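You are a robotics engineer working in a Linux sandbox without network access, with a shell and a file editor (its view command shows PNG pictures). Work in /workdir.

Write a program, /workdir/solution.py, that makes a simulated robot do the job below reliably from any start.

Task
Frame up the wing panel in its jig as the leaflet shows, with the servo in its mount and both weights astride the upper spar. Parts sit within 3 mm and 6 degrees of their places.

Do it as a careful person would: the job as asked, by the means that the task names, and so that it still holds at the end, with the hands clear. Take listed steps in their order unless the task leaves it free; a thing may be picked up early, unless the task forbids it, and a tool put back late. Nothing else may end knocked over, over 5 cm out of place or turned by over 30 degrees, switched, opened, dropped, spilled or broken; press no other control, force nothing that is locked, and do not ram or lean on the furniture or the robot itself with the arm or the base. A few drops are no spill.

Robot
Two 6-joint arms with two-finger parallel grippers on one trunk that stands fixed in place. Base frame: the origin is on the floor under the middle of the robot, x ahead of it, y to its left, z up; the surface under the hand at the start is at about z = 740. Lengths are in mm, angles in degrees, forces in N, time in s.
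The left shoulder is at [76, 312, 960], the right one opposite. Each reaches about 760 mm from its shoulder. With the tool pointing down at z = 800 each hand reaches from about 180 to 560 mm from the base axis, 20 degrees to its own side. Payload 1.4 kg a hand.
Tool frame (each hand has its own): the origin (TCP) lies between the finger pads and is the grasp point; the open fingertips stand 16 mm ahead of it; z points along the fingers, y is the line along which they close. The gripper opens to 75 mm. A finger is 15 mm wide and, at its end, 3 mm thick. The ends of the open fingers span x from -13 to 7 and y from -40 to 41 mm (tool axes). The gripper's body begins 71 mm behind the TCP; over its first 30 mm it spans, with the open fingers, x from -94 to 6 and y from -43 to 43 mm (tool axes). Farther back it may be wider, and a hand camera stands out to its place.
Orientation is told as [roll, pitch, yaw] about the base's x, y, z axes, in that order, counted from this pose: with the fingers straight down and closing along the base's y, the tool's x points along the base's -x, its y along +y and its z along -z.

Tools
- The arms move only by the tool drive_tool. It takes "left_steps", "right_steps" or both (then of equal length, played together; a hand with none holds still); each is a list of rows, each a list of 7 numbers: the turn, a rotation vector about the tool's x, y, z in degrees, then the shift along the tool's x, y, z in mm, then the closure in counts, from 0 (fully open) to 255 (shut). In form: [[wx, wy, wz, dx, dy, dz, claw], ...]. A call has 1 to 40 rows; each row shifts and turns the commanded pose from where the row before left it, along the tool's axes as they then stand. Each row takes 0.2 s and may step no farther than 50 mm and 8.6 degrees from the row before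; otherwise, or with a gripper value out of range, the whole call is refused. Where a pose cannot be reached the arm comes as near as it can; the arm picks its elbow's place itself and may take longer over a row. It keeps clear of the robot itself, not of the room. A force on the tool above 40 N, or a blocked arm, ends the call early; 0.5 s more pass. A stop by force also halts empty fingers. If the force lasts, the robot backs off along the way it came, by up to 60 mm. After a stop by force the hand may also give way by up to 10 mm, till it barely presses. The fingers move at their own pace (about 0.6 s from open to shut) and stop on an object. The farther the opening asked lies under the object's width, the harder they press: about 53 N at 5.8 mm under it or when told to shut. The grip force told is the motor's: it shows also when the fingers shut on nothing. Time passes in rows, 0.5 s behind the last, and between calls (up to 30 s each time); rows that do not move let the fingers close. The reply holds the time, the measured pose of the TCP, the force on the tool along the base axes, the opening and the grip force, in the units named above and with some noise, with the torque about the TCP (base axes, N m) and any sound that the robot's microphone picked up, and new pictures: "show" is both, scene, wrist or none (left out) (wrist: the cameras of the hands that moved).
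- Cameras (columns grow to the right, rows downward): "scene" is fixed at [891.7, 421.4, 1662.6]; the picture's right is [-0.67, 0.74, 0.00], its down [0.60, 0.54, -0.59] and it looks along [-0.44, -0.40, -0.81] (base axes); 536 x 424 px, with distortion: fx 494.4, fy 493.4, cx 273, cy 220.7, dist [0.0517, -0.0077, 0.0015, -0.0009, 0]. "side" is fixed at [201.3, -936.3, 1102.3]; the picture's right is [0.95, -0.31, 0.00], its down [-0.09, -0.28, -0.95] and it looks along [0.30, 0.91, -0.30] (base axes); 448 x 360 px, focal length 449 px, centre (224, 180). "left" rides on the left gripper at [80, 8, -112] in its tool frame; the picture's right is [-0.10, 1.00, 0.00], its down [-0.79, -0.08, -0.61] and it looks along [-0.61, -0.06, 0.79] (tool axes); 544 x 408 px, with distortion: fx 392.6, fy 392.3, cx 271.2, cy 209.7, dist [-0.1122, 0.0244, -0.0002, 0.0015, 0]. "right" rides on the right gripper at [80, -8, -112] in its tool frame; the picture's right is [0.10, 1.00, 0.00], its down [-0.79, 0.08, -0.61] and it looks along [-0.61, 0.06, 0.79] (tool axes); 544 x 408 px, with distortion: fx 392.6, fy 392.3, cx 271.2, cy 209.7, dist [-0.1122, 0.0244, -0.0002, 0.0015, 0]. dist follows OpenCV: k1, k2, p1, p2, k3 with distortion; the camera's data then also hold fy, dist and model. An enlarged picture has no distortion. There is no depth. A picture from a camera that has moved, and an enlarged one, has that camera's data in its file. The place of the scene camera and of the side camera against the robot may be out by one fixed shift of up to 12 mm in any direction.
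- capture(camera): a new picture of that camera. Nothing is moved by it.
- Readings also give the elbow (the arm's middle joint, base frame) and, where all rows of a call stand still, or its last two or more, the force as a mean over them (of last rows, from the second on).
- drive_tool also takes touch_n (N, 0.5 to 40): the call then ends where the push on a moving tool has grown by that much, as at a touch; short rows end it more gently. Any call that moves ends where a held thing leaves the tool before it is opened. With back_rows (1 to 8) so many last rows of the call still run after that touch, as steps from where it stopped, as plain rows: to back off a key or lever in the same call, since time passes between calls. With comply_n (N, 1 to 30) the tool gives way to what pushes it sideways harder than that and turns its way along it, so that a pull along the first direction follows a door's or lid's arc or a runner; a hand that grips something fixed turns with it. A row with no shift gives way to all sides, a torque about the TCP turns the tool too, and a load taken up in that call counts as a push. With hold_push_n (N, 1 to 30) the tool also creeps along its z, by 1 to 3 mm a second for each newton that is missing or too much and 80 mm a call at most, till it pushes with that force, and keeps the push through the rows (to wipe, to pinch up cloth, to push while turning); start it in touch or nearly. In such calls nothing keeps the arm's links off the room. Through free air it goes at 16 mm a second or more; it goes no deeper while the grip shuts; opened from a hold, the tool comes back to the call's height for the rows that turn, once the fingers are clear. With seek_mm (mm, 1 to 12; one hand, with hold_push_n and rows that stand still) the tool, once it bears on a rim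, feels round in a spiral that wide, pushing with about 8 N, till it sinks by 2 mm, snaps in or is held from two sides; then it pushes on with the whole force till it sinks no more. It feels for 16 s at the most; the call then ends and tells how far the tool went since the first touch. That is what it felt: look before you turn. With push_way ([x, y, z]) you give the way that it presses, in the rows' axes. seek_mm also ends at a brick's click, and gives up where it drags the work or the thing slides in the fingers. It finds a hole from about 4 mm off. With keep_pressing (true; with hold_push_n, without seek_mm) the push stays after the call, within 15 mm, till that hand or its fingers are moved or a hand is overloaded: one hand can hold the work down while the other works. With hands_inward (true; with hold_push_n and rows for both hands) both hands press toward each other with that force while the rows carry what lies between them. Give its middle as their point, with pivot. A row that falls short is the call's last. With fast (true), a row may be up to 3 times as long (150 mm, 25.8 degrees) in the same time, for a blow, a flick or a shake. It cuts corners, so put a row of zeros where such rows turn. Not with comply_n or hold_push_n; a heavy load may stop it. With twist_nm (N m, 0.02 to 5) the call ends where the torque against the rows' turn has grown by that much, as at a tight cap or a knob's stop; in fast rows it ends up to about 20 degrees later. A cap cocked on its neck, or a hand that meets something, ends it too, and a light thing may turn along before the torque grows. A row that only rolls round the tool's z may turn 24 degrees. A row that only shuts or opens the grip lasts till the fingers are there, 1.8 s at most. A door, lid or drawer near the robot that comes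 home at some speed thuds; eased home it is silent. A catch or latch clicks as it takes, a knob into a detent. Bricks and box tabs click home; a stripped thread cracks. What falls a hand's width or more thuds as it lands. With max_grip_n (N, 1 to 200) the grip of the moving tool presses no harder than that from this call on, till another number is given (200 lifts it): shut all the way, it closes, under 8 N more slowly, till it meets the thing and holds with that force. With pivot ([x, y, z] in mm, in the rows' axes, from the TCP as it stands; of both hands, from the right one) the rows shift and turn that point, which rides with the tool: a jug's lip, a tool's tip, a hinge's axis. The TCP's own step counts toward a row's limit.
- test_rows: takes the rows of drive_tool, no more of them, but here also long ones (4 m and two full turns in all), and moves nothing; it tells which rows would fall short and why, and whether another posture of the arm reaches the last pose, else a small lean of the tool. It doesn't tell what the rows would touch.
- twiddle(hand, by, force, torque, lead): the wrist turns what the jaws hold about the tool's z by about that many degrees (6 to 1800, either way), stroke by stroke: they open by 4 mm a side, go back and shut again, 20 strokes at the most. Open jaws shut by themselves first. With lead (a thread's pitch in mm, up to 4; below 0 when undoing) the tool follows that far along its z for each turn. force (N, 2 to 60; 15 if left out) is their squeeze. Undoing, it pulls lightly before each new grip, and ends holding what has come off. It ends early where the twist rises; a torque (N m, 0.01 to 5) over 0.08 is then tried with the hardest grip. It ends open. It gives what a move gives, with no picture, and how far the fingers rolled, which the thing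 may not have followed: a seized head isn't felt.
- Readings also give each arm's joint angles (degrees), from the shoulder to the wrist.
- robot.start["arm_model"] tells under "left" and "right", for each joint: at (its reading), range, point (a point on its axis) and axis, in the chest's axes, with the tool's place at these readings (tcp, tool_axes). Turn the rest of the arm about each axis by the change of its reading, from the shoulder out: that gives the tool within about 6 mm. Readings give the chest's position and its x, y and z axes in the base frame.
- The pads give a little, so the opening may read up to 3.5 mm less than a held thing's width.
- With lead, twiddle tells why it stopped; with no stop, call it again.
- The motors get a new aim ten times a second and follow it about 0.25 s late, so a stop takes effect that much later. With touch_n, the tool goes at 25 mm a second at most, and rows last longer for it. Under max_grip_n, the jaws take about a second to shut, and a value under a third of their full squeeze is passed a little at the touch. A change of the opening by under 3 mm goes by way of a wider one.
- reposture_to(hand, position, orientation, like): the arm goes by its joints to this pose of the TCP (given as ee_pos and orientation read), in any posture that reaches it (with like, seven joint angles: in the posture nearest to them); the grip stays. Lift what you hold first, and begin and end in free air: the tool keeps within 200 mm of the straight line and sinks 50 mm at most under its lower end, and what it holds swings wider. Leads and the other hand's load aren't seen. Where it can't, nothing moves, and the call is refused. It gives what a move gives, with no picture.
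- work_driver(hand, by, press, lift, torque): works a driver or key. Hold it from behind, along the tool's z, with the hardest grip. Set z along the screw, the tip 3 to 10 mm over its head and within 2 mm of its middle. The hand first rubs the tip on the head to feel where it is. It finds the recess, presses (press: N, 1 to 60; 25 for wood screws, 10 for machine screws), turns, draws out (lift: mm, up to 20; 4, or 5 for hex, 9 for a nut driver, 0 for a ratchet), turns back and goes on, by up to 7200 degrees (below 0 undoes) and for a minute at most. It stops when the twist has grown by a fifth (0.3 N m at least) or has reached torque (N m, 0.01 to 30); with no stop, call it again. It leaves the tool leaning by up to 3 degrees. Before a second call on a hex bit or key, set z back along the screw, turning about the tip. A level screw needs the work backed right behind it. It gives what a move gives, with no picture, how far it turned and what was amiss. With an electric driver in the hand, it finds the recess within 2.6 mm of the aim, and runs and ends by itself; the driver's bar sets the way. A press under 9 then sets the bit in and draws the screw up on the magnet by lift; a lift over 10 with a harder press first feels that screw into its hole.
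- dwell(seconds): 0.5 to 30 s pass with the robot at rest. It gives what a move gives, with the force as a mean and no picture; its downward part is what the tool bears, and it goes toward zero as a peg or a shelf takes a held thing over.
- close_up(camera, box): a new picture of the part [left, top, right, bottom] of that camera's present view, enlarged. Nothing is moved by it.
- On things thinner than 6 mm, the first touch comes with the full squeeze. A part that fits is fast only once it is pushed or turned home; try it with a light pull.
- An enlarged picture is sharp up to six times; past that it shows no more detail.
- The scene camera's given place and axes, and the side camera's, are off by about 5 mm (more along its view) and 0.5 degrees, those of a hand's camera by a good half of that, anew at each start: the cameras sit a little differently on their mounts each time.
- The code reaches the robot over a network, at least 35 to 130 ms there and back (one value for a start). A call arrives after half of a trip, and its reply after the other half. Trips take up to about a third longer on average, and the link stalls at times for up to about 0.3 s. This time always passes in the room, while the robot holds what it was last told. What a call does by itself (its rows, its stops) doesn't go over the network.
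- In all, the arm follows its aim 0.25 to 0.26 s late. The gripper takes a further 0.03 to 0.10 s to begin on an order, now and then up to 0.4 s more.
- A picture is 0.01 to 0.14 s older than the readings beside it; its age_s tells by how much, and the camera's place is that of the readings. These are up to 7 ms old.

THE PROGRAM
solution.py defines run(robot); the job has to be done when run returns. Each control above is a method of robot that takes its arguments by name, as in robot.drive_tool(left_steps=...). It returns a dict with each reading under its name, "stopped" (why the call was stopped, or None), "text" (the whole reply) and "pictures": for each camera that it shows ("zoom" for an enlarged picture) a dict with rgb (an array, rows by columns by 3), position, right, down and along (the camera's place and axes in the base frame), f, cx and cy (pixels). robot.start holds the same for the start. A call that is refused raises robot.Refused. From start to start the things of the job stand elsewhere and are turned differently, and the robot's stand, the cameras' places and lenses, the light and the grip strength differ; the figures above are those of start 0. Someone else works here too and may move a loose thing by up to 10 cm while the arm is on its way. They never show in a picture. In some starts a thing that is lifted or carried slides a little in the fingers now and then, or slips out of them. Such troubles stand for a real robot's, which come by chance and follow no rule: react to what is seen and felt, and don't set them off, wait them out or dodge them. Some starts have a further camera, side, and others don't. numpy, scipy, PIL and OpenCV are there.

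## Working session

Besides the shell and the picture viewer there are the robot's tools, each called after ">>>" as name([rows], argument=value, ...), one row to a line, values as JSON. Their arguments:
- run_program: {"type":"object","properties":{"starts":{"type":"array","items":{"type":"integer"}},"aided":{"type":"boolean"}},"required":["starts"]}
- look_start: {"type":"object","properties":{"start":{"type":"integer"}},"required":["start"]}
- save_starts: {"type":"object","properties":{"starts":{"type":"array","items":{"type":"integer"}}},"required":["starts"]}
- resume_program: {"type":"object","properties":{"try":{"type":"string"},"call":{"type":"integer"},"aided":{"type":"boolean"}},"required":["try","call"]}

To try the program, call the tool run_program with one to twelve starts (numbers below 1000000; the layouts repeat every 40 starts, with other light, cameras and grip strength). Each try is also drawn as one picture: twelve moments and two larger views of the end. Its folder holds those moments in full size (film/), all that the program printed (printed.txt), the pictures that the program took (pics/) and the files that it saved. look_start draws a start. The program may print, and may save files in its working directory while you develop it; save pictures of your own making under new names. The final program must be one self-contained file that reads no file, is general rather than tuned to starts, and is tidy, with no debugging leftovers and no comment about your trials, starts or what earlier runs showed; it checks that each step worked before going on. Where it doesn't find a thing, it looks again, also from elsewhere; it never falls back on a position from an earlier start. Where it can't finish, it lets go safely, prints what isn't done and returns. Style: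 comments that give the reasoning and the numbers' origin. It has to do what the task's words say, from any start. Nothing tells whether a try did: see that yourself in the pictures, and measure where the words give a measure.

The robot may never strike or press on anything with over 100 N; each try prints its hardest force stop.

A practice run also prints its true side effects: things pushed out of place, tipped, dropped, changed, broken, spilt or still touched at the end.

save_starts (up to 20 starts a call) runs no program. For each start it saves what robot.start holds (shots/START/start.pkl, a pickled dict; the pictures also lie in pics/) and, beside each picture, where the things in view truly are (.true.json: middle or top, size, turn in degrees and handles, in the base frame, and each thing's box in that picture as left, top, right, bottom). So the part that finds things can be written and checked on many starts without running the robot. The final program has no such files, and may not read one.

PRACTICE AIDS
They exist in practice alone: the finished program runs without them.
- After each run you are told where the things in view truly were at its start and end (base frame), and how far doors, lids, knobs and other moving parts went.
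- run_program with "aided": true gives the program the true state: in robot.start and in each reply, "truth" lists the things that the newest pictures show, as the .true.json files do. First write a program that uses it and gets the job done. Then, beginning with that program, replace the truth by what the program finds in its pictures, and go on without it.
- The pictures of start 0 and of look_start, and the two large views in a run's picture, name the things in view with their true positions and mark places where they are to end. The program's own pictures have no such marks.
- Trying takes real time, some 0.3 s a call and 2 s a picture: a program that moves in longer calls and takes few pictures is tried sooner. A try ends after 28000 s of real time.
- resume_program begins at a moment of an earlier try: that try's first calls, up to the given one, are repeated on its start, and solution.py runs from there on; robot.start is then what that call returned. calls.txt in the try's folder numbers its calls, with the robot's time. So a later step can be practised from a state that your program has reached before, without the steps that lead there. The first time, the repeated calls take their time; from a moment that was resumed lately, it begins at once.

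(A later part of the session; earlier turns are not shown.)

```bash
cd /workdir; cat src/60_cell.py; cat dev/hook.py
```

```text
# ======================================================================================
# The work cell: what lies where, and looking at it with the hands' cameras.
# ======================================================================================

class Thing:
    """A part.  Its pose T is in the jig's frame, in the tool's while a hand holds it, and None while it is lost."""

    def __init__(self, kind, T=None):
        self.kind, self.T = kind, T
        self.holder, self.placed, self.last_seen, self.hints, self.sought = None, False, None, [], False

    def where(self):
        return self.T if self.holder is None else self.holder.tool() @ self.T

    def middle(self):
        return apply(self.where(), self.kind.middle)

    def square(self):
        """The pads square a held part up and centre it; it can only slide and turn between them."""
        nominal = self.holder.move.grasp.tool @ FINGERTIP
        slid = to_twist(inv(nominal) @ inv(self.T) @ FINGERTIP) * (0, 1, 0, 1, 0, 1)
        self.T = FINGERTIP @ inv(nominal @ from_twist(slid))

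    def lose(self, *hints):
        """Forgets the pose; hints are poses in which the part may well be found."""
        self.last_seen, self.hints = self.middle(), list(hints)
        if self.holder is not None:
            self.holder.load = None
        self.T, self.holder, self.placed, self.sought = None, None, False, False


class Shot:
    """A hand camera's picture, with the camera's pose in the jig's frame and that pose's covariance."""

    def __init__(self, arm, zoom=1., toward=(0., 0.)):
        height, width = arm.lens['rgb'].shape[:2]
        half = np.array([width, height]) / 2 / zoom
        middle = np.clip(np.array(toward) * arm.lens['f'] + (arm.lens['cx'], arm.lens['cy']),
                         half, (width, height) - half)
        frame = np.r_[middle - half, middle + half].round().astype(int).tolist()
        self.arm, self.view = arm, View(arm.robot.close_up(camera=arm.side, box=frame)['pictures']['zoom'])
        arm.q = arm.chain.solve(self.view.told @ inv(arm.mount), arm.q)[0]
        self.refresh()

    def refresh(self):
        calibration = self.arm.calibration
        self.T, self.H = calibration.camera(self.arm.side, self.arm.chain, self.arm.mount, self.arm.q)
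        self.cov = self.H @ calibration.cov @ self.H.T

    def pixels(self, points):
        return self.view.project(apply(inv(self.T), points))

    def ground(self, pixels, z):
        """Where the rays through pixels meet the level z."""
        rays = self.view.rays(pixels) @ self.T[:3, :3].T
        return self.T[:3, 3] + rays * (z - self.T[2, 3]) / np.minimum(rays[..., 2:], -.05)


class Relief:
    """The height of solids round a point, as drawn from far above at two pixels a millimetre."""

    def __init__(self, things, middle):
        far = 1e5
        view = View(dict(rgb=np.zeros((720, 720, 3)), f=2 * far, cx=360, cy=360, position=(*middle[:2], far),
                         right=(1, 0, 0), down=(0, -1, 0), along=(0, 0, -1)))
        nearness = Drawing(view, [(solid, inv(view.told) @ T) for solid, T in things], -UP).nearness
        self.middle = np.array(middle[:2])
        self.grown = {0: np.maximum(far - 1 / np.maximum(nearness, .5 / far), TABLE_Z).astype(np.float32)}

    def under(self, points, margin=0.):
        """The greatest height within the margin round each point; with a negative margin, the least."""
        if margin not in self.grown:
            size = int(4 * abs(margin)) + 1
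            self.grown[margin] = (cv2.dilate if margin > 0 else cv2.erode)(self.grown[0], np.ones((size, size)))
        cells = np.clip((points[..., :2] - self.middle) * (2, -2) + 360.5, 0, 719).astype(int)
        return self.grown[margin][cells[..., 1], cells[..., 0]]

    def clearance(self, points, margin=0.):
        return (points[..., 2] - self.under(points, margin)).min(-1)

    def settled(self, kind, T):
        """A part's pose after it has been rocked, by 3 mm at its ends at most, to where it lies lowest."""
        def dropped(P):
            return shifted(P, -UP * self.clearance(apply(P, kind.surface), -1))

        middle, corners = apply(T, kind.middle), apply(T, kind.corners)
        axes = np.array([long_axis(corners), np.cross(UP, long_axis(corners))])
        per_mm = axes / np.maximum(np.ptp(corners @ axes[::-1].T, axis=0) / 2, 18)[:, None]
        for step in 1.2, .9, .5, .25, .15:
            T = min((swung(T, middle, way @ per_mm * step) for way in product((0, -1, 1), repeat=2)),
                    key=lambda P: apply(dropped(P), kind.middle)[2])
        return dropped(T)

    def slides(self, points, ray):
        """The shifts along a downward ray that lay points on the relief, shortest first.

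        There are two where it is unsure whether the points meet a step or pass it.
        """
        shifts = np.arange(-80, 80, .25)[:, None] * ray / np.linalg.norm(ray)
        on, past = (np.argmax(np.r_[self.clearance(points + shifts[:-1, None], margin) <= 0, True]) for margin in (-1, -6))
        return sorted(shifts[[on, past] if past > on + 24 else [on]], key=np.linalg.norm)


def floored(information, degrees, mm):
    """Information that claims no more than this accuracy."""
    return np.linalg.solve(np.eye(6) + information @ spread(degrees, mm), information)


def likelier(plain, other):
    """Of two sightings the plainer one, unless the other explains clearly more."""
    return other if other.merit() > plain.merit() + 8 + .05 * plain.count else plain


class Cell:
    def __init__(self, robot):
        self.calibration = Calibration()
        self.arms = self.left, self.right = [Arm(robot, side, self.calibration) for side in ('left', 'right')]
        self.things = []

    def other(self, arm):
        return self.left if arm is self.right else self.right

    def take_turn(self, arm):
        """The arms work one at a time, and the idle one looks on."""
        if not self.other(arm).parked:
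            self.other(arm).park()
            self.look(self.other(arm), 1.8, (0, 0, 0))      # its close-ups need a good first guess
        return arm

    def lying(self, without=None):
        return [(t.kind.solid, t.T) for t in self.things if t.T is not None and not t.holder and t is not without]

    def relief(self, middle, without=None):
        return Relief([(JIG, np.eye(4)), (MAT, np.eye(4))] + self.lying(without), middle)

    def depth(self, thing, T):
        """How far a part at some pose lies under the tops of other things."""
        return -self.relief(apply(T, thing.kind.middle), thing).clearance(apply(T, thing.kind.surface), -2)

    def backdrop(self, shot, without=None, camera=None):
        """All that is known to be about, but for one thing or the jig, as the camera sees it."""
        into = inv(shot.T if camera is None else camera)
        bench = [(MAT, np.eye(4)), (CHEST, inv(self.calibration.jig))] + [(JIG, np.eye(4))] * (without is not JIG)
        things = [(solid, into @ T) for solid, T in bench + self.lying(without)]
        for arm in self.arms:
            tool = inv(shot.T) @ arm.tool()
            things += [(fingers_solid(arm.opening), tool), (WRIST, tool)]
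            if arm.load is not None and arm.load is not without:
                things.append((arm.load.kind.solid, tool @ arm.load.T))
        return Drawing(shot.view, things, into[:3, 2])

    def learn_from_jig(self, shot):
        """Corrects the calibration by what the picture shows of the jig; False if it shows too little."""
        seen, view = inv(shot.T), shot.view
        cov = carried(shot.T, shot.cov) + spread(.03, .15)
        best = Sighting(seen, cov)
        if np.trace(shot.cov[3:, 3:]) < 12 ** 2:
            best = track(self.backdrop(shot, JIG), JIG, seen, 2 * cov)
        if not best.good(.6, 60):          # too far out for the edges: begin with the blue clips
            red, blue, light = view.hues()
            spots = np.array([patch.mean(0) for patch in blobs((blue - red > .55) & (light > 25), 6)])
            if len(spots) >= 6:
                for T in match_spots(view, spots, CLIPS, seen, 1.5 * cov + carried(shot.T, spread(1, 2))):
                    other = track(self.backdrop(shot, JIG, inv(T)), JIG, T, spread(.7, 1.5))
                    best = max(best, other, key=Sighting.merit) if best.count else other
        if not best.good(.6, 60):
            return False
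        information = floored(best.information, .03, .1)
        back = adjoint(inv(best.T))
        self.calibration.update(shot.H, to_twist(seen @ inv(best.T)), back.T @ information @ back)
        shot.refresh()
        return True

    def learn_from_fingers(self, arm):
        """Finds the open fingers in the hand's own camera, which tells how that camera sits on the hand."""
        shot, seen = Shot(arm, 2., (0, .08)), inv(arm.camera_mount())
        backdrop = Drawing(shot.view, [(WRIST, seen)], shot.T[2, :3])
        best = track(backdrop, fingers_solid(arm.opening, 'black'), seen, spread(.5, 2.5))
        if best.good(.6, 80):
            H, back = np.zeros_like(shot.H), adjoint(inv(best.T))
            H[:, self.calibration.first[arm.side] + Calibration.MOUNT] = np.eye(6)
            self.calibration.update(H, to_twist(seen @ inv(best.T)), back.T @ floored(best.information, 1, .2) @ back)
        return best.good(.6, 80)

    def look(self, arm, zoom=1., toward=None):
        """A picture, enlarged toward a point of the jig's frame if one is given."""
        if toward is not None:
            toward = apply(inv(arm.tool() @ arm.camera_mount()), toward)
        shot = Shot(arm, zoom, (0., 0.) if toward is None else toward[:2] / toward[2])
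        shot.sees_jig = self.learn_from_jig(shot)
        if not shot.sees_jig and zoom > 1 and self.look(arm).sees_jig:      # the whole view may show it
            shot.sees_jig = True
            shot.refresh()
        if not shot.sees_jig:              # away from the postures it has learnt, the calibration is 2 to 4 mm out
            shot.cov = shot.cov + spread(.5, 1.5)
        return shot

    def past_chest(self, camera, point):
        """Whether a camera has a clear view of a point past the robot's chest."""
        eye, target = apply(self.calibration.jig, [camera[:3, 3], point])
        return np.interp(CHEST_TOP, (target[2], eye[2]), (target[0], eye[0])) > CHEST_FRONT + 25

    def vantage(self, point, distance, yaws, lean=-10):
        """An arm, and a pose from which its camera has the point above the fingers; earlier yaws are preferred."""
        options = [(abs(pitch - lean) / 20 + rank / 2 + arm.parked, arm, yaw, pitch) for arm in self.arms
                   for rank, yaw in enumerate(yaws) for pitch in range(-40, 41, 10)]
        for _, arm, yaw, pitch in sorted(options, key=lambda option: option[0]):
            spot = apply(arm.mount, distance * np.array([0, -.26, .965]))
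            T = at(*point, yaw=yaw) @ at(pitch=pitch) @ pose(TOOL_DOWN) @ at(*-spot)
            if self.past_chest(T @ arm.mount, point) and arm.headroom(T) > -10 and arm.ease(T) > 4:
                return arm, T
        raise Unreachable(f'no hand can look at {np.round(point)}')

    def look_at(self, point, distance, zoom=1., yaws=(0, 30, -30, 60, -60, 90, -90), lean=-10):
        arm, T = self.vantage(point, distance, yaws, lean)
        self.take_turn(arm).travel(T, 0)
        return self.look(arm, zoom, point)

    def look_over(self, thing, again=False):
        """A close look at a lying part, from a side that shows its length; again: from another side."""
        if isinstance(thing.kind, Strip):
            across = (heading(thing.T) + 90) % 180 - 90
            return self.look_at(thing.middle(), 275, 1, across + np.array([0, 15, -15, 180]), -25 if again else -10)
        side = 1 if (thing.middle()[1] > 0) != again else -1
        return self.look_at(thing.middle(), 230, 1.4, side * np.array([35, 20, -35, 50, -20]))

    def sight(self, shot, backdrop, kind, T, cov):
        """Tracks a part expected at T in the jig's frame, allowing for the camera's own uncertainty."""
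        seen = inv(shot.T) @ T
        sighting = track(backdrop, kind.solid, seen, cov + carried(inv(seen), shot.cov))
        sighting.T = shot.T @ sighting.T
        return sighting

    def rests(self, shot, thing, T):
        """A picture tells a small part's distance poorly, so it is slid along the line of sight until it rests."""
        middle = apply(T, thing.kind.middle)
        slides = self.relief(middle, thing).slides(apply(T, thing.kind.surface), middle - shot.T[:3, 3])
        return [shifted(T, slide) for slide in slides]

    def settle(self, shot, thing, T):
        """The nearest pose in which a part that seems to be at T is at rest.  Ribs stand only in their clips."""
        T = self.rests(shot, thing, T)[0]
        return T if isinstance(thing.kind, Rib) else self.relief(apply(T, thing.kind.middle), thing).settled(thing.kind, T)

    def locate(self, shot, thing, share=.5):
        """Updates a lying part's pose; False if it isn't seen about where it was."""
        kind, backdrop = thing.kind, self.backdrop(shot, thing)
        if isinstance(kind, Block):        # it may have been pushed about, but it cannot hover
            resting = self.relief(thing.middle(), thing).settled(kind, thing.T)
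            pushed = carried(inv(resting) @ at(*thing.middle()), spread([4, 4, 6], [3.5, 3.5, 1]))
            sighting = likelier(*(self.sight(shot, backdrop, kind, resting, cov) for cov in (kind.LYING, pushed)))
        else:
            # A rib seen edge-on tells little of its height, so it is taken to stand as it did if that fits.
            sighting = self.sight(shot, backdrop, kind, thing.T, kind.LYING)
            if not sighting.good(share):
                sighting = likelier(sighting, self.sight(shot, backdrop, kind, thing.T, kind.ASKEW))
        if sighting.good(share):
            thing.T = sighting.T
            if isinstance(kind, Block) and shot.sees_jig:
                rested = self.rests(shot, thing, thing.T)[0]
                thing.T = rested if gap(rested, thing.T)[0] < 5 else thing.T
        return sighting.good(share)

    def locate_at(self, shot, thing, place):
        """Likewise for a part that should be in a place, but may have stayed on its guides."""
        kind, backdrop = thing.kind, self.backdrop(shot, thing)
        sighting = likelier(self.sight(shot, backdrop, kind, place.T, kind.SEATED),
                            self.sight(shot, backdrop, kind, thing.T, kind.ASKEW))
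        if kind is SERVO:                  # it would fit the wrong way round as well
            sighting = likelier(sighting, self.sight(shot, backdrop, kind, place.T @ at(yaw=180), kind.SEATED))
        if sighting.good(.6, 40):
            thing.T = self.settle(shot, thing, sighting.T) if isinstance(kind, Block) and not place.guided else sighting.T
        return sighting.good(.6, 40)

    def look_on(self, arm, thing):
        """The idle hand's picture of a part, enlarged as far as leaves a margin round it."""
< truncated lines 278-285 >
...eld part and gives the fit's covariance, or None.

        These, and told (what to keep of the correction), are about twists at the fingertips.
        """
        T, tips = thing.where(), thing.holder.tool() @ FINGERTIP
        backdrop = self.backdrop(shot, thing)
        sighting, *wider = [track(backdrop, thing.kind.solid, inv(shot.T) @ T, carried(inv(T) @ tips, cov))
                            for cov in covs]
        for other in wider:                # it cannot have slid into something solid
            if likelier(sighting, other) is other and self.depth(thing, shot.T @ other.T) < 2.5:
                sighting = other
        if not sighting.good(.5, 15):
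            return None
        slip = to_twist(inv(tips) @ shot.T @ sighting.T @ inv(T) @ tips) * told
        thing.T = FINGERTIP @ from_twist(slip) @ inv(FINGERTIP) @ thing.T
        return carried(inv(tips) @ T, sighting.cov)

    def watch_load(self, arm, from_side=True):
        """Updates the pose of the hand and of the part in it.

        The hand's own camera looks along the pads, so it tells how the part lies across them.
        How the part has slid between them shows from the side; a block needs both views for that.
        """
        thing, slide = arm.load, np.array([0, 1, 0, 1, 0, 1])
        both, skew = isinstance(thing.kind, Block) and from_side, thing.kind.SKEW
        thing.square()
        loose = spread([skew, 3, skew], [2.5, .5, 2.5]) if both else spread([skew, 2, skew], [1.5, .5, 1.5])
        known = self.sight_load(self.look(arm), thing, [loose], 1 if both else 1 - slide)
        if from_side:
            left, slips = 0, ((1.5, 1.2), (8, 5))      # degrees and mm: a small slip and a large one
            if both and known is not None:
                left, slips = known * np.outer(slide, slide), ((.7, .4), (5, 1))
            covs = [spread([.1, degrees, .1], [mm, .15, mm]) + left * wide for (degrees, mm), wide in zip(slips, (1, 9))]
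            if self.sight_load(self.look_on(arm, thing), thing, covs, slide) is None and known is None:
                raise Trouble(f'the {thing.kind.name} is not seen in the fingers')

    def find_jig(self):
        """Both hands look at the jig from a few sides, which gives its place and the errors of their joints."""
        calibration = self.calibration
        self.left.park()
        for x, y in (340, -110), (380, -20), (300, -200), (420, -150), (280, 30):
            self.right.travel(inv(calibration.jig) @ at(x, y, 960) @ pose(TOOL_DOWN), 36)
            if self.look(self.right).sees_jig:
                break
        else:
            raise Trouble('the jig was not found')
        for arm, looks in ((self.right, ((-60, -30, 80, 0), (-30, -50, 80, 70), (-90, -90, 130, -20))),
                           (self.left, ((-100, 150, 120, -15), (-70, 150, 90, -70), (-90, 120, 80, 10)))):
            seen, knows_fingers = 0, False
            for x, y, z, yaw in looks:
                if seen < 2 or not knows_fingers:
                    self.take_turn(arm).travel(at(x, y, z, 0, -15, yaw) @ pose(TOOL_DOWN), 36)
                    knows_fingers = knows_fingers or self.learn_from_fingers(arm)
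                    seen += self.look(arm).sees_jig
            if not seen or not knows_fingers:
                raise Trouble(f'the {arm.side} camera could not be matched to the jig and the fingers')


# ---------------- development hook (not in the final program) ----------------
import pickle, base64, os, traceback, zlib, time as _time, builtins
np.set_printoptions(precision=1, suppress=True, linewidth=200)
KINDS = {k.name: k for k in KIT}
class Dev:
    calls = 0; t = 0.; truth = {}; log = None; job = None; last = None; pics = 0; replies = []
def log(*a):
    if Dev.log is not None:
        Dev.log.write('%4d %6.1f/%.0f ' % (Dev.calls, Dev.t, _time.time() - Dev.t0) + ' '.join(str(x) for x in a) + '\n'); Dev.log.flush()
def print(*a):
    log('PRINT', *a); builtins.print('[%d]' % Dev.calls, *a)
def fmt(T):
    if T is None: return 'None'
    return '(%.1f %.1f %.1f|%.1f %.1f %.1f)' % (*T[:3, 3], *Rotation.from_matrix(T[:3, :3]).as_euler('xyz', degrees=True))
def ftool(T): return fmt(T @ pose(TOOL_DOWN))
class Proxy:
    def __init__(s, r): s._r = r; s.start = r.start; s.Refused = r.Refused
    def __getattr__(s, name):
        f = getattr(s._r, name)
        def call(**k):
            Dev.calls += 1
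            if Dev.calls == 1150: raise Halt
            r = f(**k); Dev.t = r.get('t', Dev.t); Dev.last = r
            if 'truth' in r and r.get('pictures'): Dev.truth = r['truth']
            if r.get('pictures'): Dev.pics += 1
            Dev.replies.append((Dev.calls, name, k, {a: b for a, b in r.items() if a not in ('pictures',)}))
            if r.get('stopped'): log('STOPPED', r['stopped'])
            extra = [l for l in r.get('text', '').split('\n') if any(w in l.lower() for w in ('sound', 'heard', 'thud', 'click', 'slid', 'short'))]
            if name == 'test_rows': log('  test', r['text'][:250]); extra = []
            if extra: log('TEXT', extra)
            return r
        return call
def dump(job):
    d = dict(cal=dict(job.calibration.__dict__), calls=Dev.calls, job={k: v for k, v in job.__dict__.items() if k not in ('calibration', 'arms', 'left', 'right', 'things', 'robot', 'find_jig', 'take_stock', 'tried', 'leads')})
    idx = lambda t: None if t is None else [i for i, o in enumerate(job.things) if o is t][0]
    d['arms'] = [dict({k: v for k, v in a.__dict__.items() if k not in ('robot', 'calibration', 'chain', 'load', 'lens', 'cell', 'move')}, move=a.move and (a.move.grasp.tool, a.move.grasp.width), chain=dict(a.chain.__dict__), load=idx(a.load),
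                      lens=dict(a.lens, rgb=a.lens['rgb'].shape)) for a in job.arms]
    d['things'] = [dict({k: v for k, v in t.__dict__.items() if isinstance(v, (np.ndarray, int, float, bool, np.bool_, type(None), str, list))}, kind=t.kind.name, holder=t.holder and t.holder.side) for t in job.things]
    return pickle.dumps(d)
def restore(blob, robot):
    d = pickle.loads(blob); job = object.__new__(_Job); job.__dict__.update(d['job']); job.robot = robot; job.tried = []; job.leads = []
    job.calibration = Calibration.__new__(Calibration); job.calibration.__dict__.update(d['cal'])
    job.arms = []
    for a in d['arms']:
        arm = Arm.__new__(Arm); arm.__dict__.update(a); arm.robot, arm.calibration = robot, job.calibration
        arm.chain = Chain.__new__(Chain); arm.chain.__dict__.update(a['chain']); arm.lens = dict(a['lens'], rgb=np.zeros(a['lens']['rgb'], np.uint8)); job.arms.append(arm)
        if arm.__dict__.get('move'): arm.move = Move(); arm.move.grasp = Grasp(*a['move'], 0)
    job.left, job.right = job.arms; job.things = []
    for t in d['things']:
        th = Thing(KINDS[t['kind']]); th.__dict__.update(t); th.kind = KINDS[t['kind']]; th.holder = t['holder'] and getattr(job, t['holder']); job.things.append(th)
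    for arm in job.arms: arm.load = None if arm.load is None else job.things[arm.load]
    Dev.calls = d['calls']
    return job
def save_overlay(view, sightings, tag):
    if Dev.log is None: return
    im = cv2.resize(view.rgb.astype(np.uint8), None, fx=1.5, fy=1.5, interpolation=cv2.INTER_CUBIC)[..., ::-1].copy()
    for s in sightings:
        if hasattr(s, 'edges'):
            for p, f in zip(view.project(s.edges.points), s.found):
                cv2.circle(im, tuple(np.round(((p + .5) * 1.5 - .5) * 8).astype(int)), 7, (0, 255, 0) if f else (0, 0, 255), -1, cv2.LINE_AA, 3)
    cv2.putText(im, '%d %s' % (Dev.calls, tag), (5, 22), 0, .7, (0, 255, 255), 2)
    Dev.files['%04d_%s.jpg' % (Dev.calls, tag.replace(' ', '_'))] = cv2.imencode('.jpg', im, [1, 85])[1].tobytes()
def truth_of(thing):
    """True middle minus estimated middle, in the jig frame."""
    things = Dev.truth.get('things', []) if isinstance(Dev.truth, dict) else Dev.truth
    if not things or thing.T is None or Dev.true_jig is None: return ''
    word = thing.kind.name.split()[0]
    c = [t for t in things if word in t['name'] and 'centre' in t]
    if not c: return ''
    m = thing.middle(); t = min(c, key=lambda t: np.linalg.norm(np.array(t['centre']) - Dev.true_jig - m))
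    return 'TRUE %s yaw %s tilt %s off %s' % (np.array(t['centre']) - Dev.true_jig, t['yaw'], t['tilt'], np.array(t['centre']) - Dev.true_jig - m)
def wrap(cls, name, after, before=None):
    f = getattr(cls, name); static = any(isinstance(c.__dict__.get(name), staticmethod) for c in cls.__mro__)
    def g(self, *a, **k):
        if before: before(self, *a, **k)
        r = f(*a, **k) if static else f(self, *a, **k)
        if after: after(r, self, *a, **k)
        return r
    setattr(cls, name, g)
_likelier, _track = likelier, track
def likelier(a, b):
    Dev.sighting = _likelier(a, b); Dev.alt = '[%.0f|%.0f]' % (a.merit(), b.merit()); return Dev.sighting
Dev.tracks = []
def track(*a, **k):
    s = Dev.sighting = _track(*a, **k); Dev.alt = ''; Dev.tracks = Dev.tracks[-200:] + [s]; return s
def _shot(r, self, arm, *a, **k):
    Dev.tracks = []; Dev.before = self.T.copy()
    if Dev.job is not None and Dev.log is not None:
        p = Dev.last['pictures']['zoom']
        Dev.files['%04d.snap' % Dev.calls] = pickle.dumps(dict(job=dump(Dev.job), side=arm.side, truth=Dev.truth, picture=dict(p, rgb=cv2.imencode('.png', p['rgb'])[1].tobytes())))
wrap(Shot, '__init__', _shot)
def _jig(r, self, shot):
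    s = max(Dev.tracks, key=Sighting.merit) if Dev.tracks else Sighting(None, None)
    d = to_twist(inv(Dev.before) @ shot.T); tip = apply(inv(shot.arm.camera_mount()), (0, 0, 16))
    log('  look', shot.arm.side[0], 'jig', r, '%.2f %d' % (s.share, s.count), 'tipshift', apply(shot.T, tip) - apply(Dev.before, tip), 'tool', ftool(shot.arm.tool()))
    Dev.jig_sighting = s
    if not r: save_overlay(shot.view, [s], 'nojig')
wrap(Cell, 'learn_from_jig', _jig)
wrap(Cell, 'learn_from_fingers', lambda r, self, arm: log('  fingers', arm.side, r, '%.2f %d' % (Dev.tracks[-1].share, Dev.tracks[-1].count), self.calibration.part(arm.side, Calibration.MOUNT) / [DEG, DEG, DEG, 1, 1, 1]))
def _loc(r, self, shot, thing, *a, **k):
    s = Dev.sighting; log('  locate', shot.arm.side[0], thing.kind.name, r, '%.2f %d' % (s.share, s.count), Dev.alt, fmt(thing.T), truth_of(thing)); save_overlay(shot.view, [s, Dev.jig_sighting], 'loc')
wrap(Cell, 'locate', _loc); wrap(Cell, 'locate_at', _loc)
def _load(r, self, shot, th, *a):
    s = Dev.sighting; t = to_twist(inv(FINGERTIP) @ th.T @ inv(Dev.held) @ FINGERTIP) / [DEG, DEG, DEG, 1, 1, 1]
    log('  load', 'own' if shot.arm is th.holder else 'side', r is not None, '%.2f %d' % (s.share, s.count), Dev.alt, fmt(th.where()), 'slid', t if shot.arm is th.holder else t[[1, 3, 5]], truth_of(th)); save_overlay(shot.view, [s, Dev.jig_sighting], 'load')
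wrap(Cell, 'sight_load', _load, lambda self, shot, th, *a: setattr(Dev, 'held', th.T))
def _ident(r, self, looks, thing, poses):
    r = r[0].T, r[1], r[0]; shot = looks[-1][0]; mine = [s for s in Dev.tracks if hasattr(s, 'edges') and s.edges.view is shot.view and (r[0] is None or not thing.kind.differ(s.T, r[0], 15, 20))]
    s = max(mine or [Sighting(None, None)], key=Sighting.merit)
    log('  identify', thing.kind.name, 'margin', r[1], len(looks), len(poses), '%.2f %d' % (r[2].share, r[2].count), fmt(r[0]), truth_of(Thing(thing.kind, r[0]))); save_overlay(shot.view, [s], 'ident'); Dev.sighting = s
wrap(Finder, 'identify', _ident, lambda *a, **k: setattr(Dev, 'tracks', []))
wrap(Finder, 'survey', lambda r, self, *a, **k: log('  leads', [(l.hue, l.middle[:2].round().tolist(), round(l.area), round(np.ptp(l.points @ l.axis))) for l in self.leads]))
def _play(r, self, aims, claw=None, **k):
    log('  play', self.side[0], len(aims), 'tool', ftool(self.tool()), 'w %.1f' % self.opening, 'F', np.array(Dev.last[self.side + '_ft_force']), ('held ' + fmt(self.load.where())) if self.load else '', 'lead', np.round(self.aimed - self.q, 2).tolist(), np.round(self.leads, 2).tolist())
wrap(Arm, 'play', _play)
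def _follow(r, self, path, claw=None, free=True, forces=None):
    m = gap(self.chain.pose(path[-1]), self.chain.pose(self.q))[0]
    if free and m > 3: log('  miss %.1f F %.1f' % (m, self.force))
wrap(Arm, 'follow', _follow)
def _plan(m, self, thing, place):
    if m.grasp is None: return log(' PLAN none', thing.kind.name, fmt(thing.T))
    t = m.grasp.tool @ FINGERTIP
    log(' PLAN', thing.kind.name, m.arm.side, 'tip', t[:3, 3], 'from', ftool(thing.T @ m.grasp.tool), 'to', ftool(m.place.T @ m.grasp.tool), 'cost %.1f' % m.cost, 'final', any(gap(m.place.T, w.T)[0] < .1 for w in place.ways(thing.kind)), 'open', m.opening, m.parting)
wrap(Planner, 'plan', _plan)
for _n in 'pick put line_up level_spar nudge is_home let_go check push_out recover find make_room review give_back withdraw'.split():
    if hasattr(Job, _n): wrap(Job, _n, (lambda n: lambda r, *a, **k: isinstance(r, (bool, np.bool_)) and log(' ', n, '->', r))(_n), (lambda n: lambda *a, **k: log(' ' + n.upper()))(_n))
def _stock(r, self):
    for t in self.things: log('  stock', t.kind.name, fmt(t.T), truth_of(t))
wrap(Finder, 'take_stock', _stock)
class Halt(BaseException): pass
def _before_install(self, *a, **k):
    n = sum(t.placed for t in self.things)
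    Dev.files['step%02d.state' % n] = dump(self)
    log('STEP', n, STEPS[n][0] if n < len(STEPS) else '', 'pics', Dev.pics)
    if n >= STOP_AT: raise Halt
wrap(Job, 'install', None, _before_install)
_run, _Job = run, Job
def run(robot):
    global Job
    Dev.log = open('log.txt', 'w'); Dev.files = {}; Dev.true_jig = None; Dev.replies = []; Dev.calls = Dev.pics = 0; Dev.job = None
    robot = Proxy(robot); t0 = Dev.t0 = _time.time()
    Dev.truth = robot.start.get('truth', [])
    things = Dev.truth.get('things', []) if isinstance(Dev.truth, dict) else Dev.truth
    if RESUME:
        blob, Dev.true_jig = pickle.loads(zlib.decompress(base64.b64decode(RESUME)))
    else:
        ribs = [t['centre'] for t in things if 'rib' in t['name']]
        if len(ribs) == 9: Dev.true_jig = np.array([ribs[0][0] - 35, min(r[1] for r in ribs) - 201, 766])
    Dev.files['true_jig'] = Dev.true_jig
    def make(robot):
        Dev.job = restore(blob, robot) if RESUME else _Job(robot)
        if RESUME:
            Dev.job.find_jig = Dev.job.take_stock = lambda: None
        return Dev.job
    class JobMaker:
        def __new__(cls, robot=None): return make(robot) if robot is not None else object.__new__(_Job)
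    Job = JobMaker
    try:
        _run(robot)
    except Halt:
        print('halted')
    except Exception:
        log(traceback.format_exc()); print('CRASH', traceback.format_exc()[-200:])
    finally:
        Job = _Job
        builtins.print('calls %d pics %d t %.0f real %.0f' % (Dev.calls, Dev.pics, Dev.t, _time.time() - t0))
        Dev.files['replies'] = Dev.replies
        pickle.dump(Dev.files, open('files.pkl', 'wb'))
```

```bash
cd /workdir; cat dev/t9.py; cat dev/lg.sh; cat dev/sm.sh; ls runs | tail -30; bash dev/lg.sh 036_start33 40 110 | cut -c1-210
```

```text
import sys; sys.path.insert(0,'/workdir/dev')
from tplan import *
import pickle,glob
d=pickle.load(open('/workdir/runs/037_start65/probe.pkl','rb')); j=world(367,-110); ch=j.left.chain
print(ch.points.round())
def feats(q,ch=ch):
    T,pts,ax=ch.forward(q); P=apply(T,HAND_OUTLINE); s=ch.points[0]
    r=np.linalg.norm((P-s)[:,:2],axis=1); i=r.argmin()
    a,b=pts[1],pts[2]; t=np.clip((P-a)@(b-a)/((b-a)@(b-a)),0,1); du=np.linalg.norm(P-a-t[:,None]*(b-a),axis=1); k=du.argmin()
    return r[i],P[i,2],HAND_OUTLINE[i],du[k],t[k],HAND_OUTLINE[k],P[k,2]
def show(tag,q):
    r,z,h,du,t,hk,zk=feats(q); print(tag,np.round(q).astype(int),'axis %.0f z %.0f'%(r,z),h.round().astype(int),'| upper %.0f t %.2f z %.0f'%(du,t,zk),hk.round().astype(int))
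for q0,q1,p,q4,q,why,last,g in d['out']:
    if q is not None and g>12 and 'body' in why: show('g%3.0f'%g,q)
for q in [(19,-28,139,48,65,0),(20,-24,142,41,68,9),(25,-33,137,52,76,-2),(5,-31,136,57,61,-12),(9,-28.8,143.2,41.3,66,-13.9),(12.2,-26.7,142.9,39.8,66.5,-10.8)]: show('run ',np.array(q,float))
Q=[]
for dd in sorted(glob.glob('/workdir/runs/03[36]_start*')):
    for c,n,k,r in pickle.load(open(dd+'/files.pkl','rb'))['replies']:
        if n=='drive_tool' and 'out of reach' not in r['text']:
            s='left' if 'left_steps' in k else 'right'; q=np.array(r[s+'_joint angles'])[JOINTS]
            if q[2]>120: f=feats(q,getattr(j,s).chain); Q.append((f[3],f[0],dd[-2:],c,*q))
Q.sort(); [print(np.round(np.array(x[:2])),x[2:4],np.round(x[4:])) for x in Q[::12][:12]]
#!/bin/bash
# lg.sh RUN FROM TO [grep pattern]
awk -v a=$2 -v b=$3 '$1>=a && $1<=b' /workdir/runs/$1/log.txt | grep -E "${4:-.}" | sed -E 's/^ *([0-9]+) +[0-9.\/]+ +/\1 /; s/ lead .*//; s/-0\.0/0/g; s/ +/ /g; s/\[ /[/g; s/ yaw / y/; s/ tilt / t/; s/tool \([^)]*\) (w [0-9.]+) (F \[[^]]*\]) held/\1 \2 held/; s/(look . jig [A-Za-z]+ [0-9.]+ [0-9]+ tipshift \[[^]]*\]).*/\1/; s/True/T/; s/ jig T//; s/tipshift //' | cut -c1-190
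#!/bin/bash
# sm.sh RUNNO : one line per start
for d in /workdir/runs/$1*; do echo -n "== ${d##*/}: "; awk '$0 ~ /STEP|is_home -> False|PRINT|TEXT|put -> False|FIND/' $d/log.txt | sed -E 's/^ *([0-9]+) +[0-9.\/]+ +/\1 /; s/ pics.*//; s/is_home -> False/NH/; s/STEP ([0-9]+).*/S\1/; s/PRINT //; s/stopped short: stopped in row [0-9]+ \([a-z ]*\)//; s/; the commanded.*//; s/\(the readings.*//; s/Not done.*/NOT DONE/' | cut -c1-90 | tr '\n' ';' | sed -E 's/[0-9]+ S([0-9]+);/&/g'; echo; done
031_start138
032_start138
033_start20
033_start21
033_start22
033_start23
033_start24
033_start25
033_start26
033_start27
033_start28
033_start29
033_start30
033_start31
034_start25
036_start32
036_start33
036_start34
036_start35
036_start36
036_start37
036_start38
036_start39
036_start64
036_start65
036_start66
036_start69
037_start65
fake0
fake1
40 play r 3 tool (-25.1 -26.3 19.7|-0.4 -14.8 90.1) w 23.9 F [3.2 2.3 0.3] 
40 put -> T
41 play r 8 tool (-25.7 -25.4 49.3|-0.3 -14.8 90.2) w 23.9 F [1.3 0.1 -0.6] 
41 CHECK
42 look l 0.90 828 [0.1 0. -0. ]
42 locate l spruce spar T 0.98 192 [189|177] (-25.4 0.1 -0.1|0.0 0.1 180.0) 
42 STEP 1 brown rib in slot 1 pics 20
42 PLAN brown rib left tip [-28. 0. 20.] from (1.4 257.0 21.1|0.0 -15.0 0.0) to (-33.6 152.0 35.1|0.0 -15.0 0.0) cost 7.9 final T open 20 9
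42 PICK
43 play r 29 tool (-148.9 -399.9 172.6|-0.6 -40.1 43.6) w 74.6 F [-0.7 0.9 0.2] 
44 look r 0.95 570 [2.1 1.5 2.9]
45 play l 30 tool (-0.2 257.0 40.0|-0.1 -14.6 -0.3) w 19.4 F [0.3 -0.2 1.3] 
46 look l 0.88 741 [0. -0.3 -0.6]
46 locate l brown rib T 0.67 69 (34.9 256.8 -14.2|-0.7 -0.1 -0.1) 
47 play l 9 tool (0.5 258.0 20.2|-0.8 -15.0 0.2) w 19.4 F [-1.4 0.4 0.4] 
48 look l 0.88 648 [-0.3 -1.5 -0.3]
48 locate l brown rib T 0.57 64 (35.1 256.7 -14.4|-0.4 -0.2 -0.2) 
49 play l 3 tool (-0.1 257.8 20.0|-0.4 -14.9 0.1) w 2.9 F [0.8 -0.3 0.2] 
49 PUT
50 play l 22 w 3.1 F [-0.8 2. 0.5] held (-1.3 153.0 35.9|0.3 0.2 0.0)
51 look l 0.93 467 [-0.1 1.7 -0.6]
51 load own T 0.73 38 (-1.2 153.9 35.7|0.4 0.3 0.2) slid [0.1 -0. 0. 0. -0.5 0. ] 
52 look r 0.85 355 [-0. -0.1 -0.1]
52 load side T 0.97 144 [140|136] (-1.7 153.9 36.1|0.4 0.4 0.2) slid [0.1 0.4 -0.5] 
52 LINE_UP
53 play l 14 w 3.1 F [-4.6 1.3 1.3] held (-1.1 154.1 10.0|0 0.1 0)
54 look l 0.92 475 [-0.8 -0.9 -0.3]
54 load own T 0.71 39 (-1.5 152.5 10.0|0 0.1 -0.1) slid [0.1 0. -0. -0. -0.5 -0. ] 
55 play l 8 w 3.1 F [1.2 -1.3 -0.1] held (-0.7 151.4 11.3|0.2 -0.1 0.1)
56 play l 14 w 3.1 F [-0.9 0.7 2.7] held (-0.4 152.2 0.3|0.1 0.3 0.2)
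56 IS_HOME
57 look l 0.93 475 [-0.5 -0.2 -0.6]
57 load own T 0.79 38 (-0.6 151.7 -0.3|0.3 0.5 0.1) slid [-0. 0. 0. -0. -0.4 0. ] 
58 look r 0.83 428 [0. -0.2 -0.3]
58 load side T 0.77 122 [85|77] (-0.3 151.7 -0.3|0.3 0.5 0.1) slid [0.1 -0.3 0.1] 
58 is_home -> T
58 LET_GO
59 play l 3 tool (-34.0 148.6 35.6|0 -14.3 -0.1) w 8.7 F [3.4 -1.8 -0.4] 
59 put -> T
60 play l 8 tool (-32.9 149.0 64.6|-0.1 -14.3 -0.1) w 8.6 F [0.6 1. -0.3] 
60 CHECK
61 look r 0.84 445 [0. -0.1 -0.1]
61 locate r brown rib T 0.76 148 [101|94] (-0.3 152.3 0.1|7.7 -0.1 0.1) 
62 play l 19 tool (-21.7 138.6 110.3|-0.1 -10.0 34.9) w 0.2 F [-1.7 0.3 0.7] 
63 look l 0.91 498 [-1.6 -1.7 -0.8]
63 locate l brown rib T 0.84 135 [110|109] (-0.2 152.4 0.1|8.0 0 0.1) 
63 PLAN brown rib left tip [-28. 0. 20.] from (-33.8 147.5 34.8|8.3 -14.9 -2.1) to (-33.6 152.0 35.1|0.0 -15.0 0.0) cost 17.8 final T open 12 9
63 PICK
64 play l 18 tool (-34.6 148.5 54.2|8.5 -14.6 -2.2) w 11.0 F [-0.8 0.3 0.9] 
65 look l 0.94 414 [0. 1.3 -0.8]
65 locate l brown rib T 0.82 75 (0.0 152.5 0.0|8.6 -0.1 -0.1) 
66 play l 9 tool (-32.7 146.5 38.3|8.9 -15.1 -2.4) w 11.0 F [0.2 -0.3 0.9] 
66 miss 3.5 F 1.0
67 look l 0.94 430 [0. 0. -0.2]
67 locate l brown rib T 0.81 63 (0.0 152.2 -0.3|7.5 -0.1 -0.2) 
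68 play l 5 tool (-35.0 147.2 32.5|7.7 -14.9 -2.0) w 11.0 F [1.3 0. -0.4] 
69 look l 0.93 425 [-1. -1.3 -0.5]
69 locate l brown rib T 0.75 43 (0.2 152.5 -0.4|5.8 -0.3 -0.1) 
70 play l 7 tool (-32.4 147.4 35.0|5.7 -15.3 -1.4) w 11.0 F [-0.5 0. 0.8] 
71 look l 0.93 432 [0. -0.6 0.1]
71 locate l brown rib T 0.75 47 (0.2 152.6 -0.5|3.2 -0.3 0.0) 
72 play l 6 tool (-33.2 148.4 35.7|2.9 -15.2 -0.7) w 11.0 F [-1.4 0.1 0.3] 
73 look l 0.95 444 [-0.2 -0.3 0.2]
73 locate l brown rib T 0.83 59 (0.4 152.4 -0.6|2.0 -0.4 0) 
74 play l 6 tool (-32.8 148.3 33.3|1.5 -15.6 -0.3) w 10.9 F [0.6 -1.1 1.9] 
74 miss 3.4 F 2.3
75 play l 3 tool (-33.8 147.9 31.9|1.5 -15.4 -0.4) w 10.9 F [-0.8 -0.5 1.3] 
76 play l 3 tool (-34.5 149.4 30.7|1.9 -15.3 -0.4) w 3.2 F [0.7 -0.3 -0.1] 
76 PUT
77 play l 16 w 3.5 F [0.4 0. 0.4] held (-0.7 154.9 35.4|0.3 0.2 -0.1)
77 miss 3.0 F 0.6
78 look l 0.92 467 [-0.1 0.2 -0.2]
78 load own T 0.71 37 (-0.5 154.1 35.7|0.3 0.3 -0.3) slid [0.2 0. 0.2 -0. -0.6 0. ] 
79 look r 0.85 358 [0. -0. -0.]
79 load side T 0.93 141 [131|131] (-2.0 154.1 36.5|0.3 0.4 -0.3) slid [0.1 1.1 -1.3] 
79 LINE_UP
80 play l 15 w 3.5 F [2.6 -0.2 1. ] held (0.3 153.3 12.0|0.1 0.1 0.1)
81 look l 0.93 455 [-0. 0.7 -0.3]
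81 load own T 0.73 36 (0.3 153.2 12.0|0.1 0.1 0.5) slid [0.1 0. -0.1 -0. -0.4 0. ] 
82 play l 7 w 3.5 F [1.9 -0.6 -0.6] held (-0.2 151.6 12.7|0.0 -0.2 -0.4)
83 play l 14 w 3.5 F [2.2 -0.4 5.6] held (0.8 151.6 7.0|-0.2 -0.3 0.1)
83 IS_HOME
84 look l 0.92 447 [0.4 0.3 -0.3]
84 load own T 0.74 35 (1.3 151.8 7.2|-0.2 -0.3 0.3) slid [-0. 0. -0.2 -0. -0.3 0. ] 
85 look r 0.87 446 [0. -0. -0.1]
85 load side T 0.61 109 [40|36] (1.5 151.8 7.2|-0.2 0.1 0.3) slid [0.4 -0.3 -0. ] 
85 is_home -> False
85 NUDGE
86 play l 24 w 3.5 F [2.9 -1.2 4.4] held (-0.8 152.9 5.4|-0.1 0.1 0)
86 IS_HOME
87 look l 0.93 490 [-0.7 -0.9 -0.1]
87 load own T 0.75 36 (-1.4 151.5 5.3|0 0.2 -0.2) slid [0.1 0. -0.1 -0. -0.5 0. ] 
88 look r 0.85 440 [0. -0.1 -0.1]
88 load side T 0.55 91 [16|14] (-1.3 151.5 5.4|0 0.1 -0.2) slid [-0.1 -0.1 -0. ] 
88 is_home -> False
88 LEVEL_SPAR
89 play l 24 w 3.5 F [0.2 0.3 -0.3] held (-14.2 152.5 15.5|0.3 0.1 0.2)
89 LINE_UP
90 play l 12 w 3.5 F [0.5 -0.3 0.8] held (0.1 152.8 10.7|0 -0.1 -0.1)
91 look l 0.93 460 [-0.2 -0.4 -0. ]
91 load own T 0.79 38 (0.3 152.4 11.0|0 0 -0.2) slid [0.2 0. 0. -0. -0.6 0. ] 
92 play l 14 w 3.5 F [-1.1 0.6 4.5] held (0.7 151.3 5.4|-0.1 -0.2 0.0)
92 IS_HOME
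93 look l 0.93 458 [0.2 0.4 -0.1]
93 load own T 0.75 36 (1.0 151.6 5.5|-0.1 -0.1 0.1) slid [0.1 -0. 0. -0. -0.5 0. ] 
94 look r 0.86 449 [0. -0. -0.1]
94 load side T 0.54 92 [15|21] (0.8 151.6 5.5|-0.1 -0.2 0.1) slid [-0.1 0.3 0. ] 
94 is_home -> False
94 NUDGE
95 play l 24 w 3.5 F [-1.5 0.5 4.2] held (0.4 152.4 5.1|-0.1 0.0 0.1)
95 IS_HOME
96 look l 0.91 455 [-0.3 -0.5 0.2]
96 load own T 0.73 36 (0.2 151.7 5.3|-0.1 0.1 0.1) slid [0.1 0. -0. -0. -0.4 0. ] 
97 look r 0.85 442 [0. -0. -0.]
97 load side T 0.56 94 [20|12] (0.3 151.7 5.2|-0.1 0.1 0.1) slid [0. -0.1 0.1] 
97 is_home -> False
97 LEVEL_SPAR
98 play l 24 w 3.5 F [0.3 -0.3 -0.9] held (-14.8 153.3 16.3|0.2 0.2 0)
98 LINE_UP
99 play l 12 w 3.5 F [0.4 0.2 0.8] held (-0.1 152.9 11.4|0.2 0 0.1)
100 look l 0.92 455 [-0.1 0.1 -0.5]
100 load own T 0.83 39 (0.1 152.4 11.3|0.1 0.0 0.1) slid [0.2 0. 0. -0. -0.5 0. ] 
101 play l 14 w 3.5 F [-2.6 0.3 5.1] held (0.8 152.2 4.8|-0.1 -0.3 0)
101 IS_HOME
102 look l 0.91 452 [0.2 -0.3 0.2]
102 load own T 0.79 37 (1.0 151.7 5.4|-0.1 -0.3 0.0) slid [0.1 -0. -0. 0. -0.5 0. ] 
103 look r 0.84 442 [0. -0. -0.]
103 load side T 0.55 94 [18|18] (0.9 151.7 5.5|-0.1 -0.3 0.0) slid [0.1 -0. -0.1] 
103 is_home -> False
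103 NUDGE
104 play l 24 w 3.5 F [2.9 -1.5 4.1] held (0.0 150.7 5.7|-0.1 0.0 -0.3)
104 IS_HOME
105 look l 0.92 468 [-0.4 0.5 -0.6]
105 load own T 0.83 38 (0.0 151.5 5.2|-0.1 0.1 0) slid [0. 0. -0.1 0. -0.4 0. ] 
106 look r 0.85 443 [0. -0. -0.]
106 load side T 0.55 92 [16|12] (0 151.5 5.3|-0.1 0.1 0) slid [-0.1 0. -0.1] 
106 is_home -> False
106 LEVEL_SPAR
107 play l 24 w 3.5 F [0.9 0.6 -0.8] held (-13.7 152.3 16.6|0.1 0.0 0.0)
107 LINE_UP
108 play l 11 w 3.5 F [2.7 -1. 0.4] held (0.9 152.2 11.1|0.2 -0.1 0.1)
109 look l 0.92 455 [-0.1 -0. 0. ]
109 load own T 0.80 37 (0.8 151.7 11.1|0.2 -0.1 0.0) slid [0.1 -0. 0. -0. -0.5 0. ] 
110 play l 14 w 3.5 F [-1. 0.2 5.7] held (0.4 151.2 5.3|-0.1 -0.3 0)
110 IS_HOME
```

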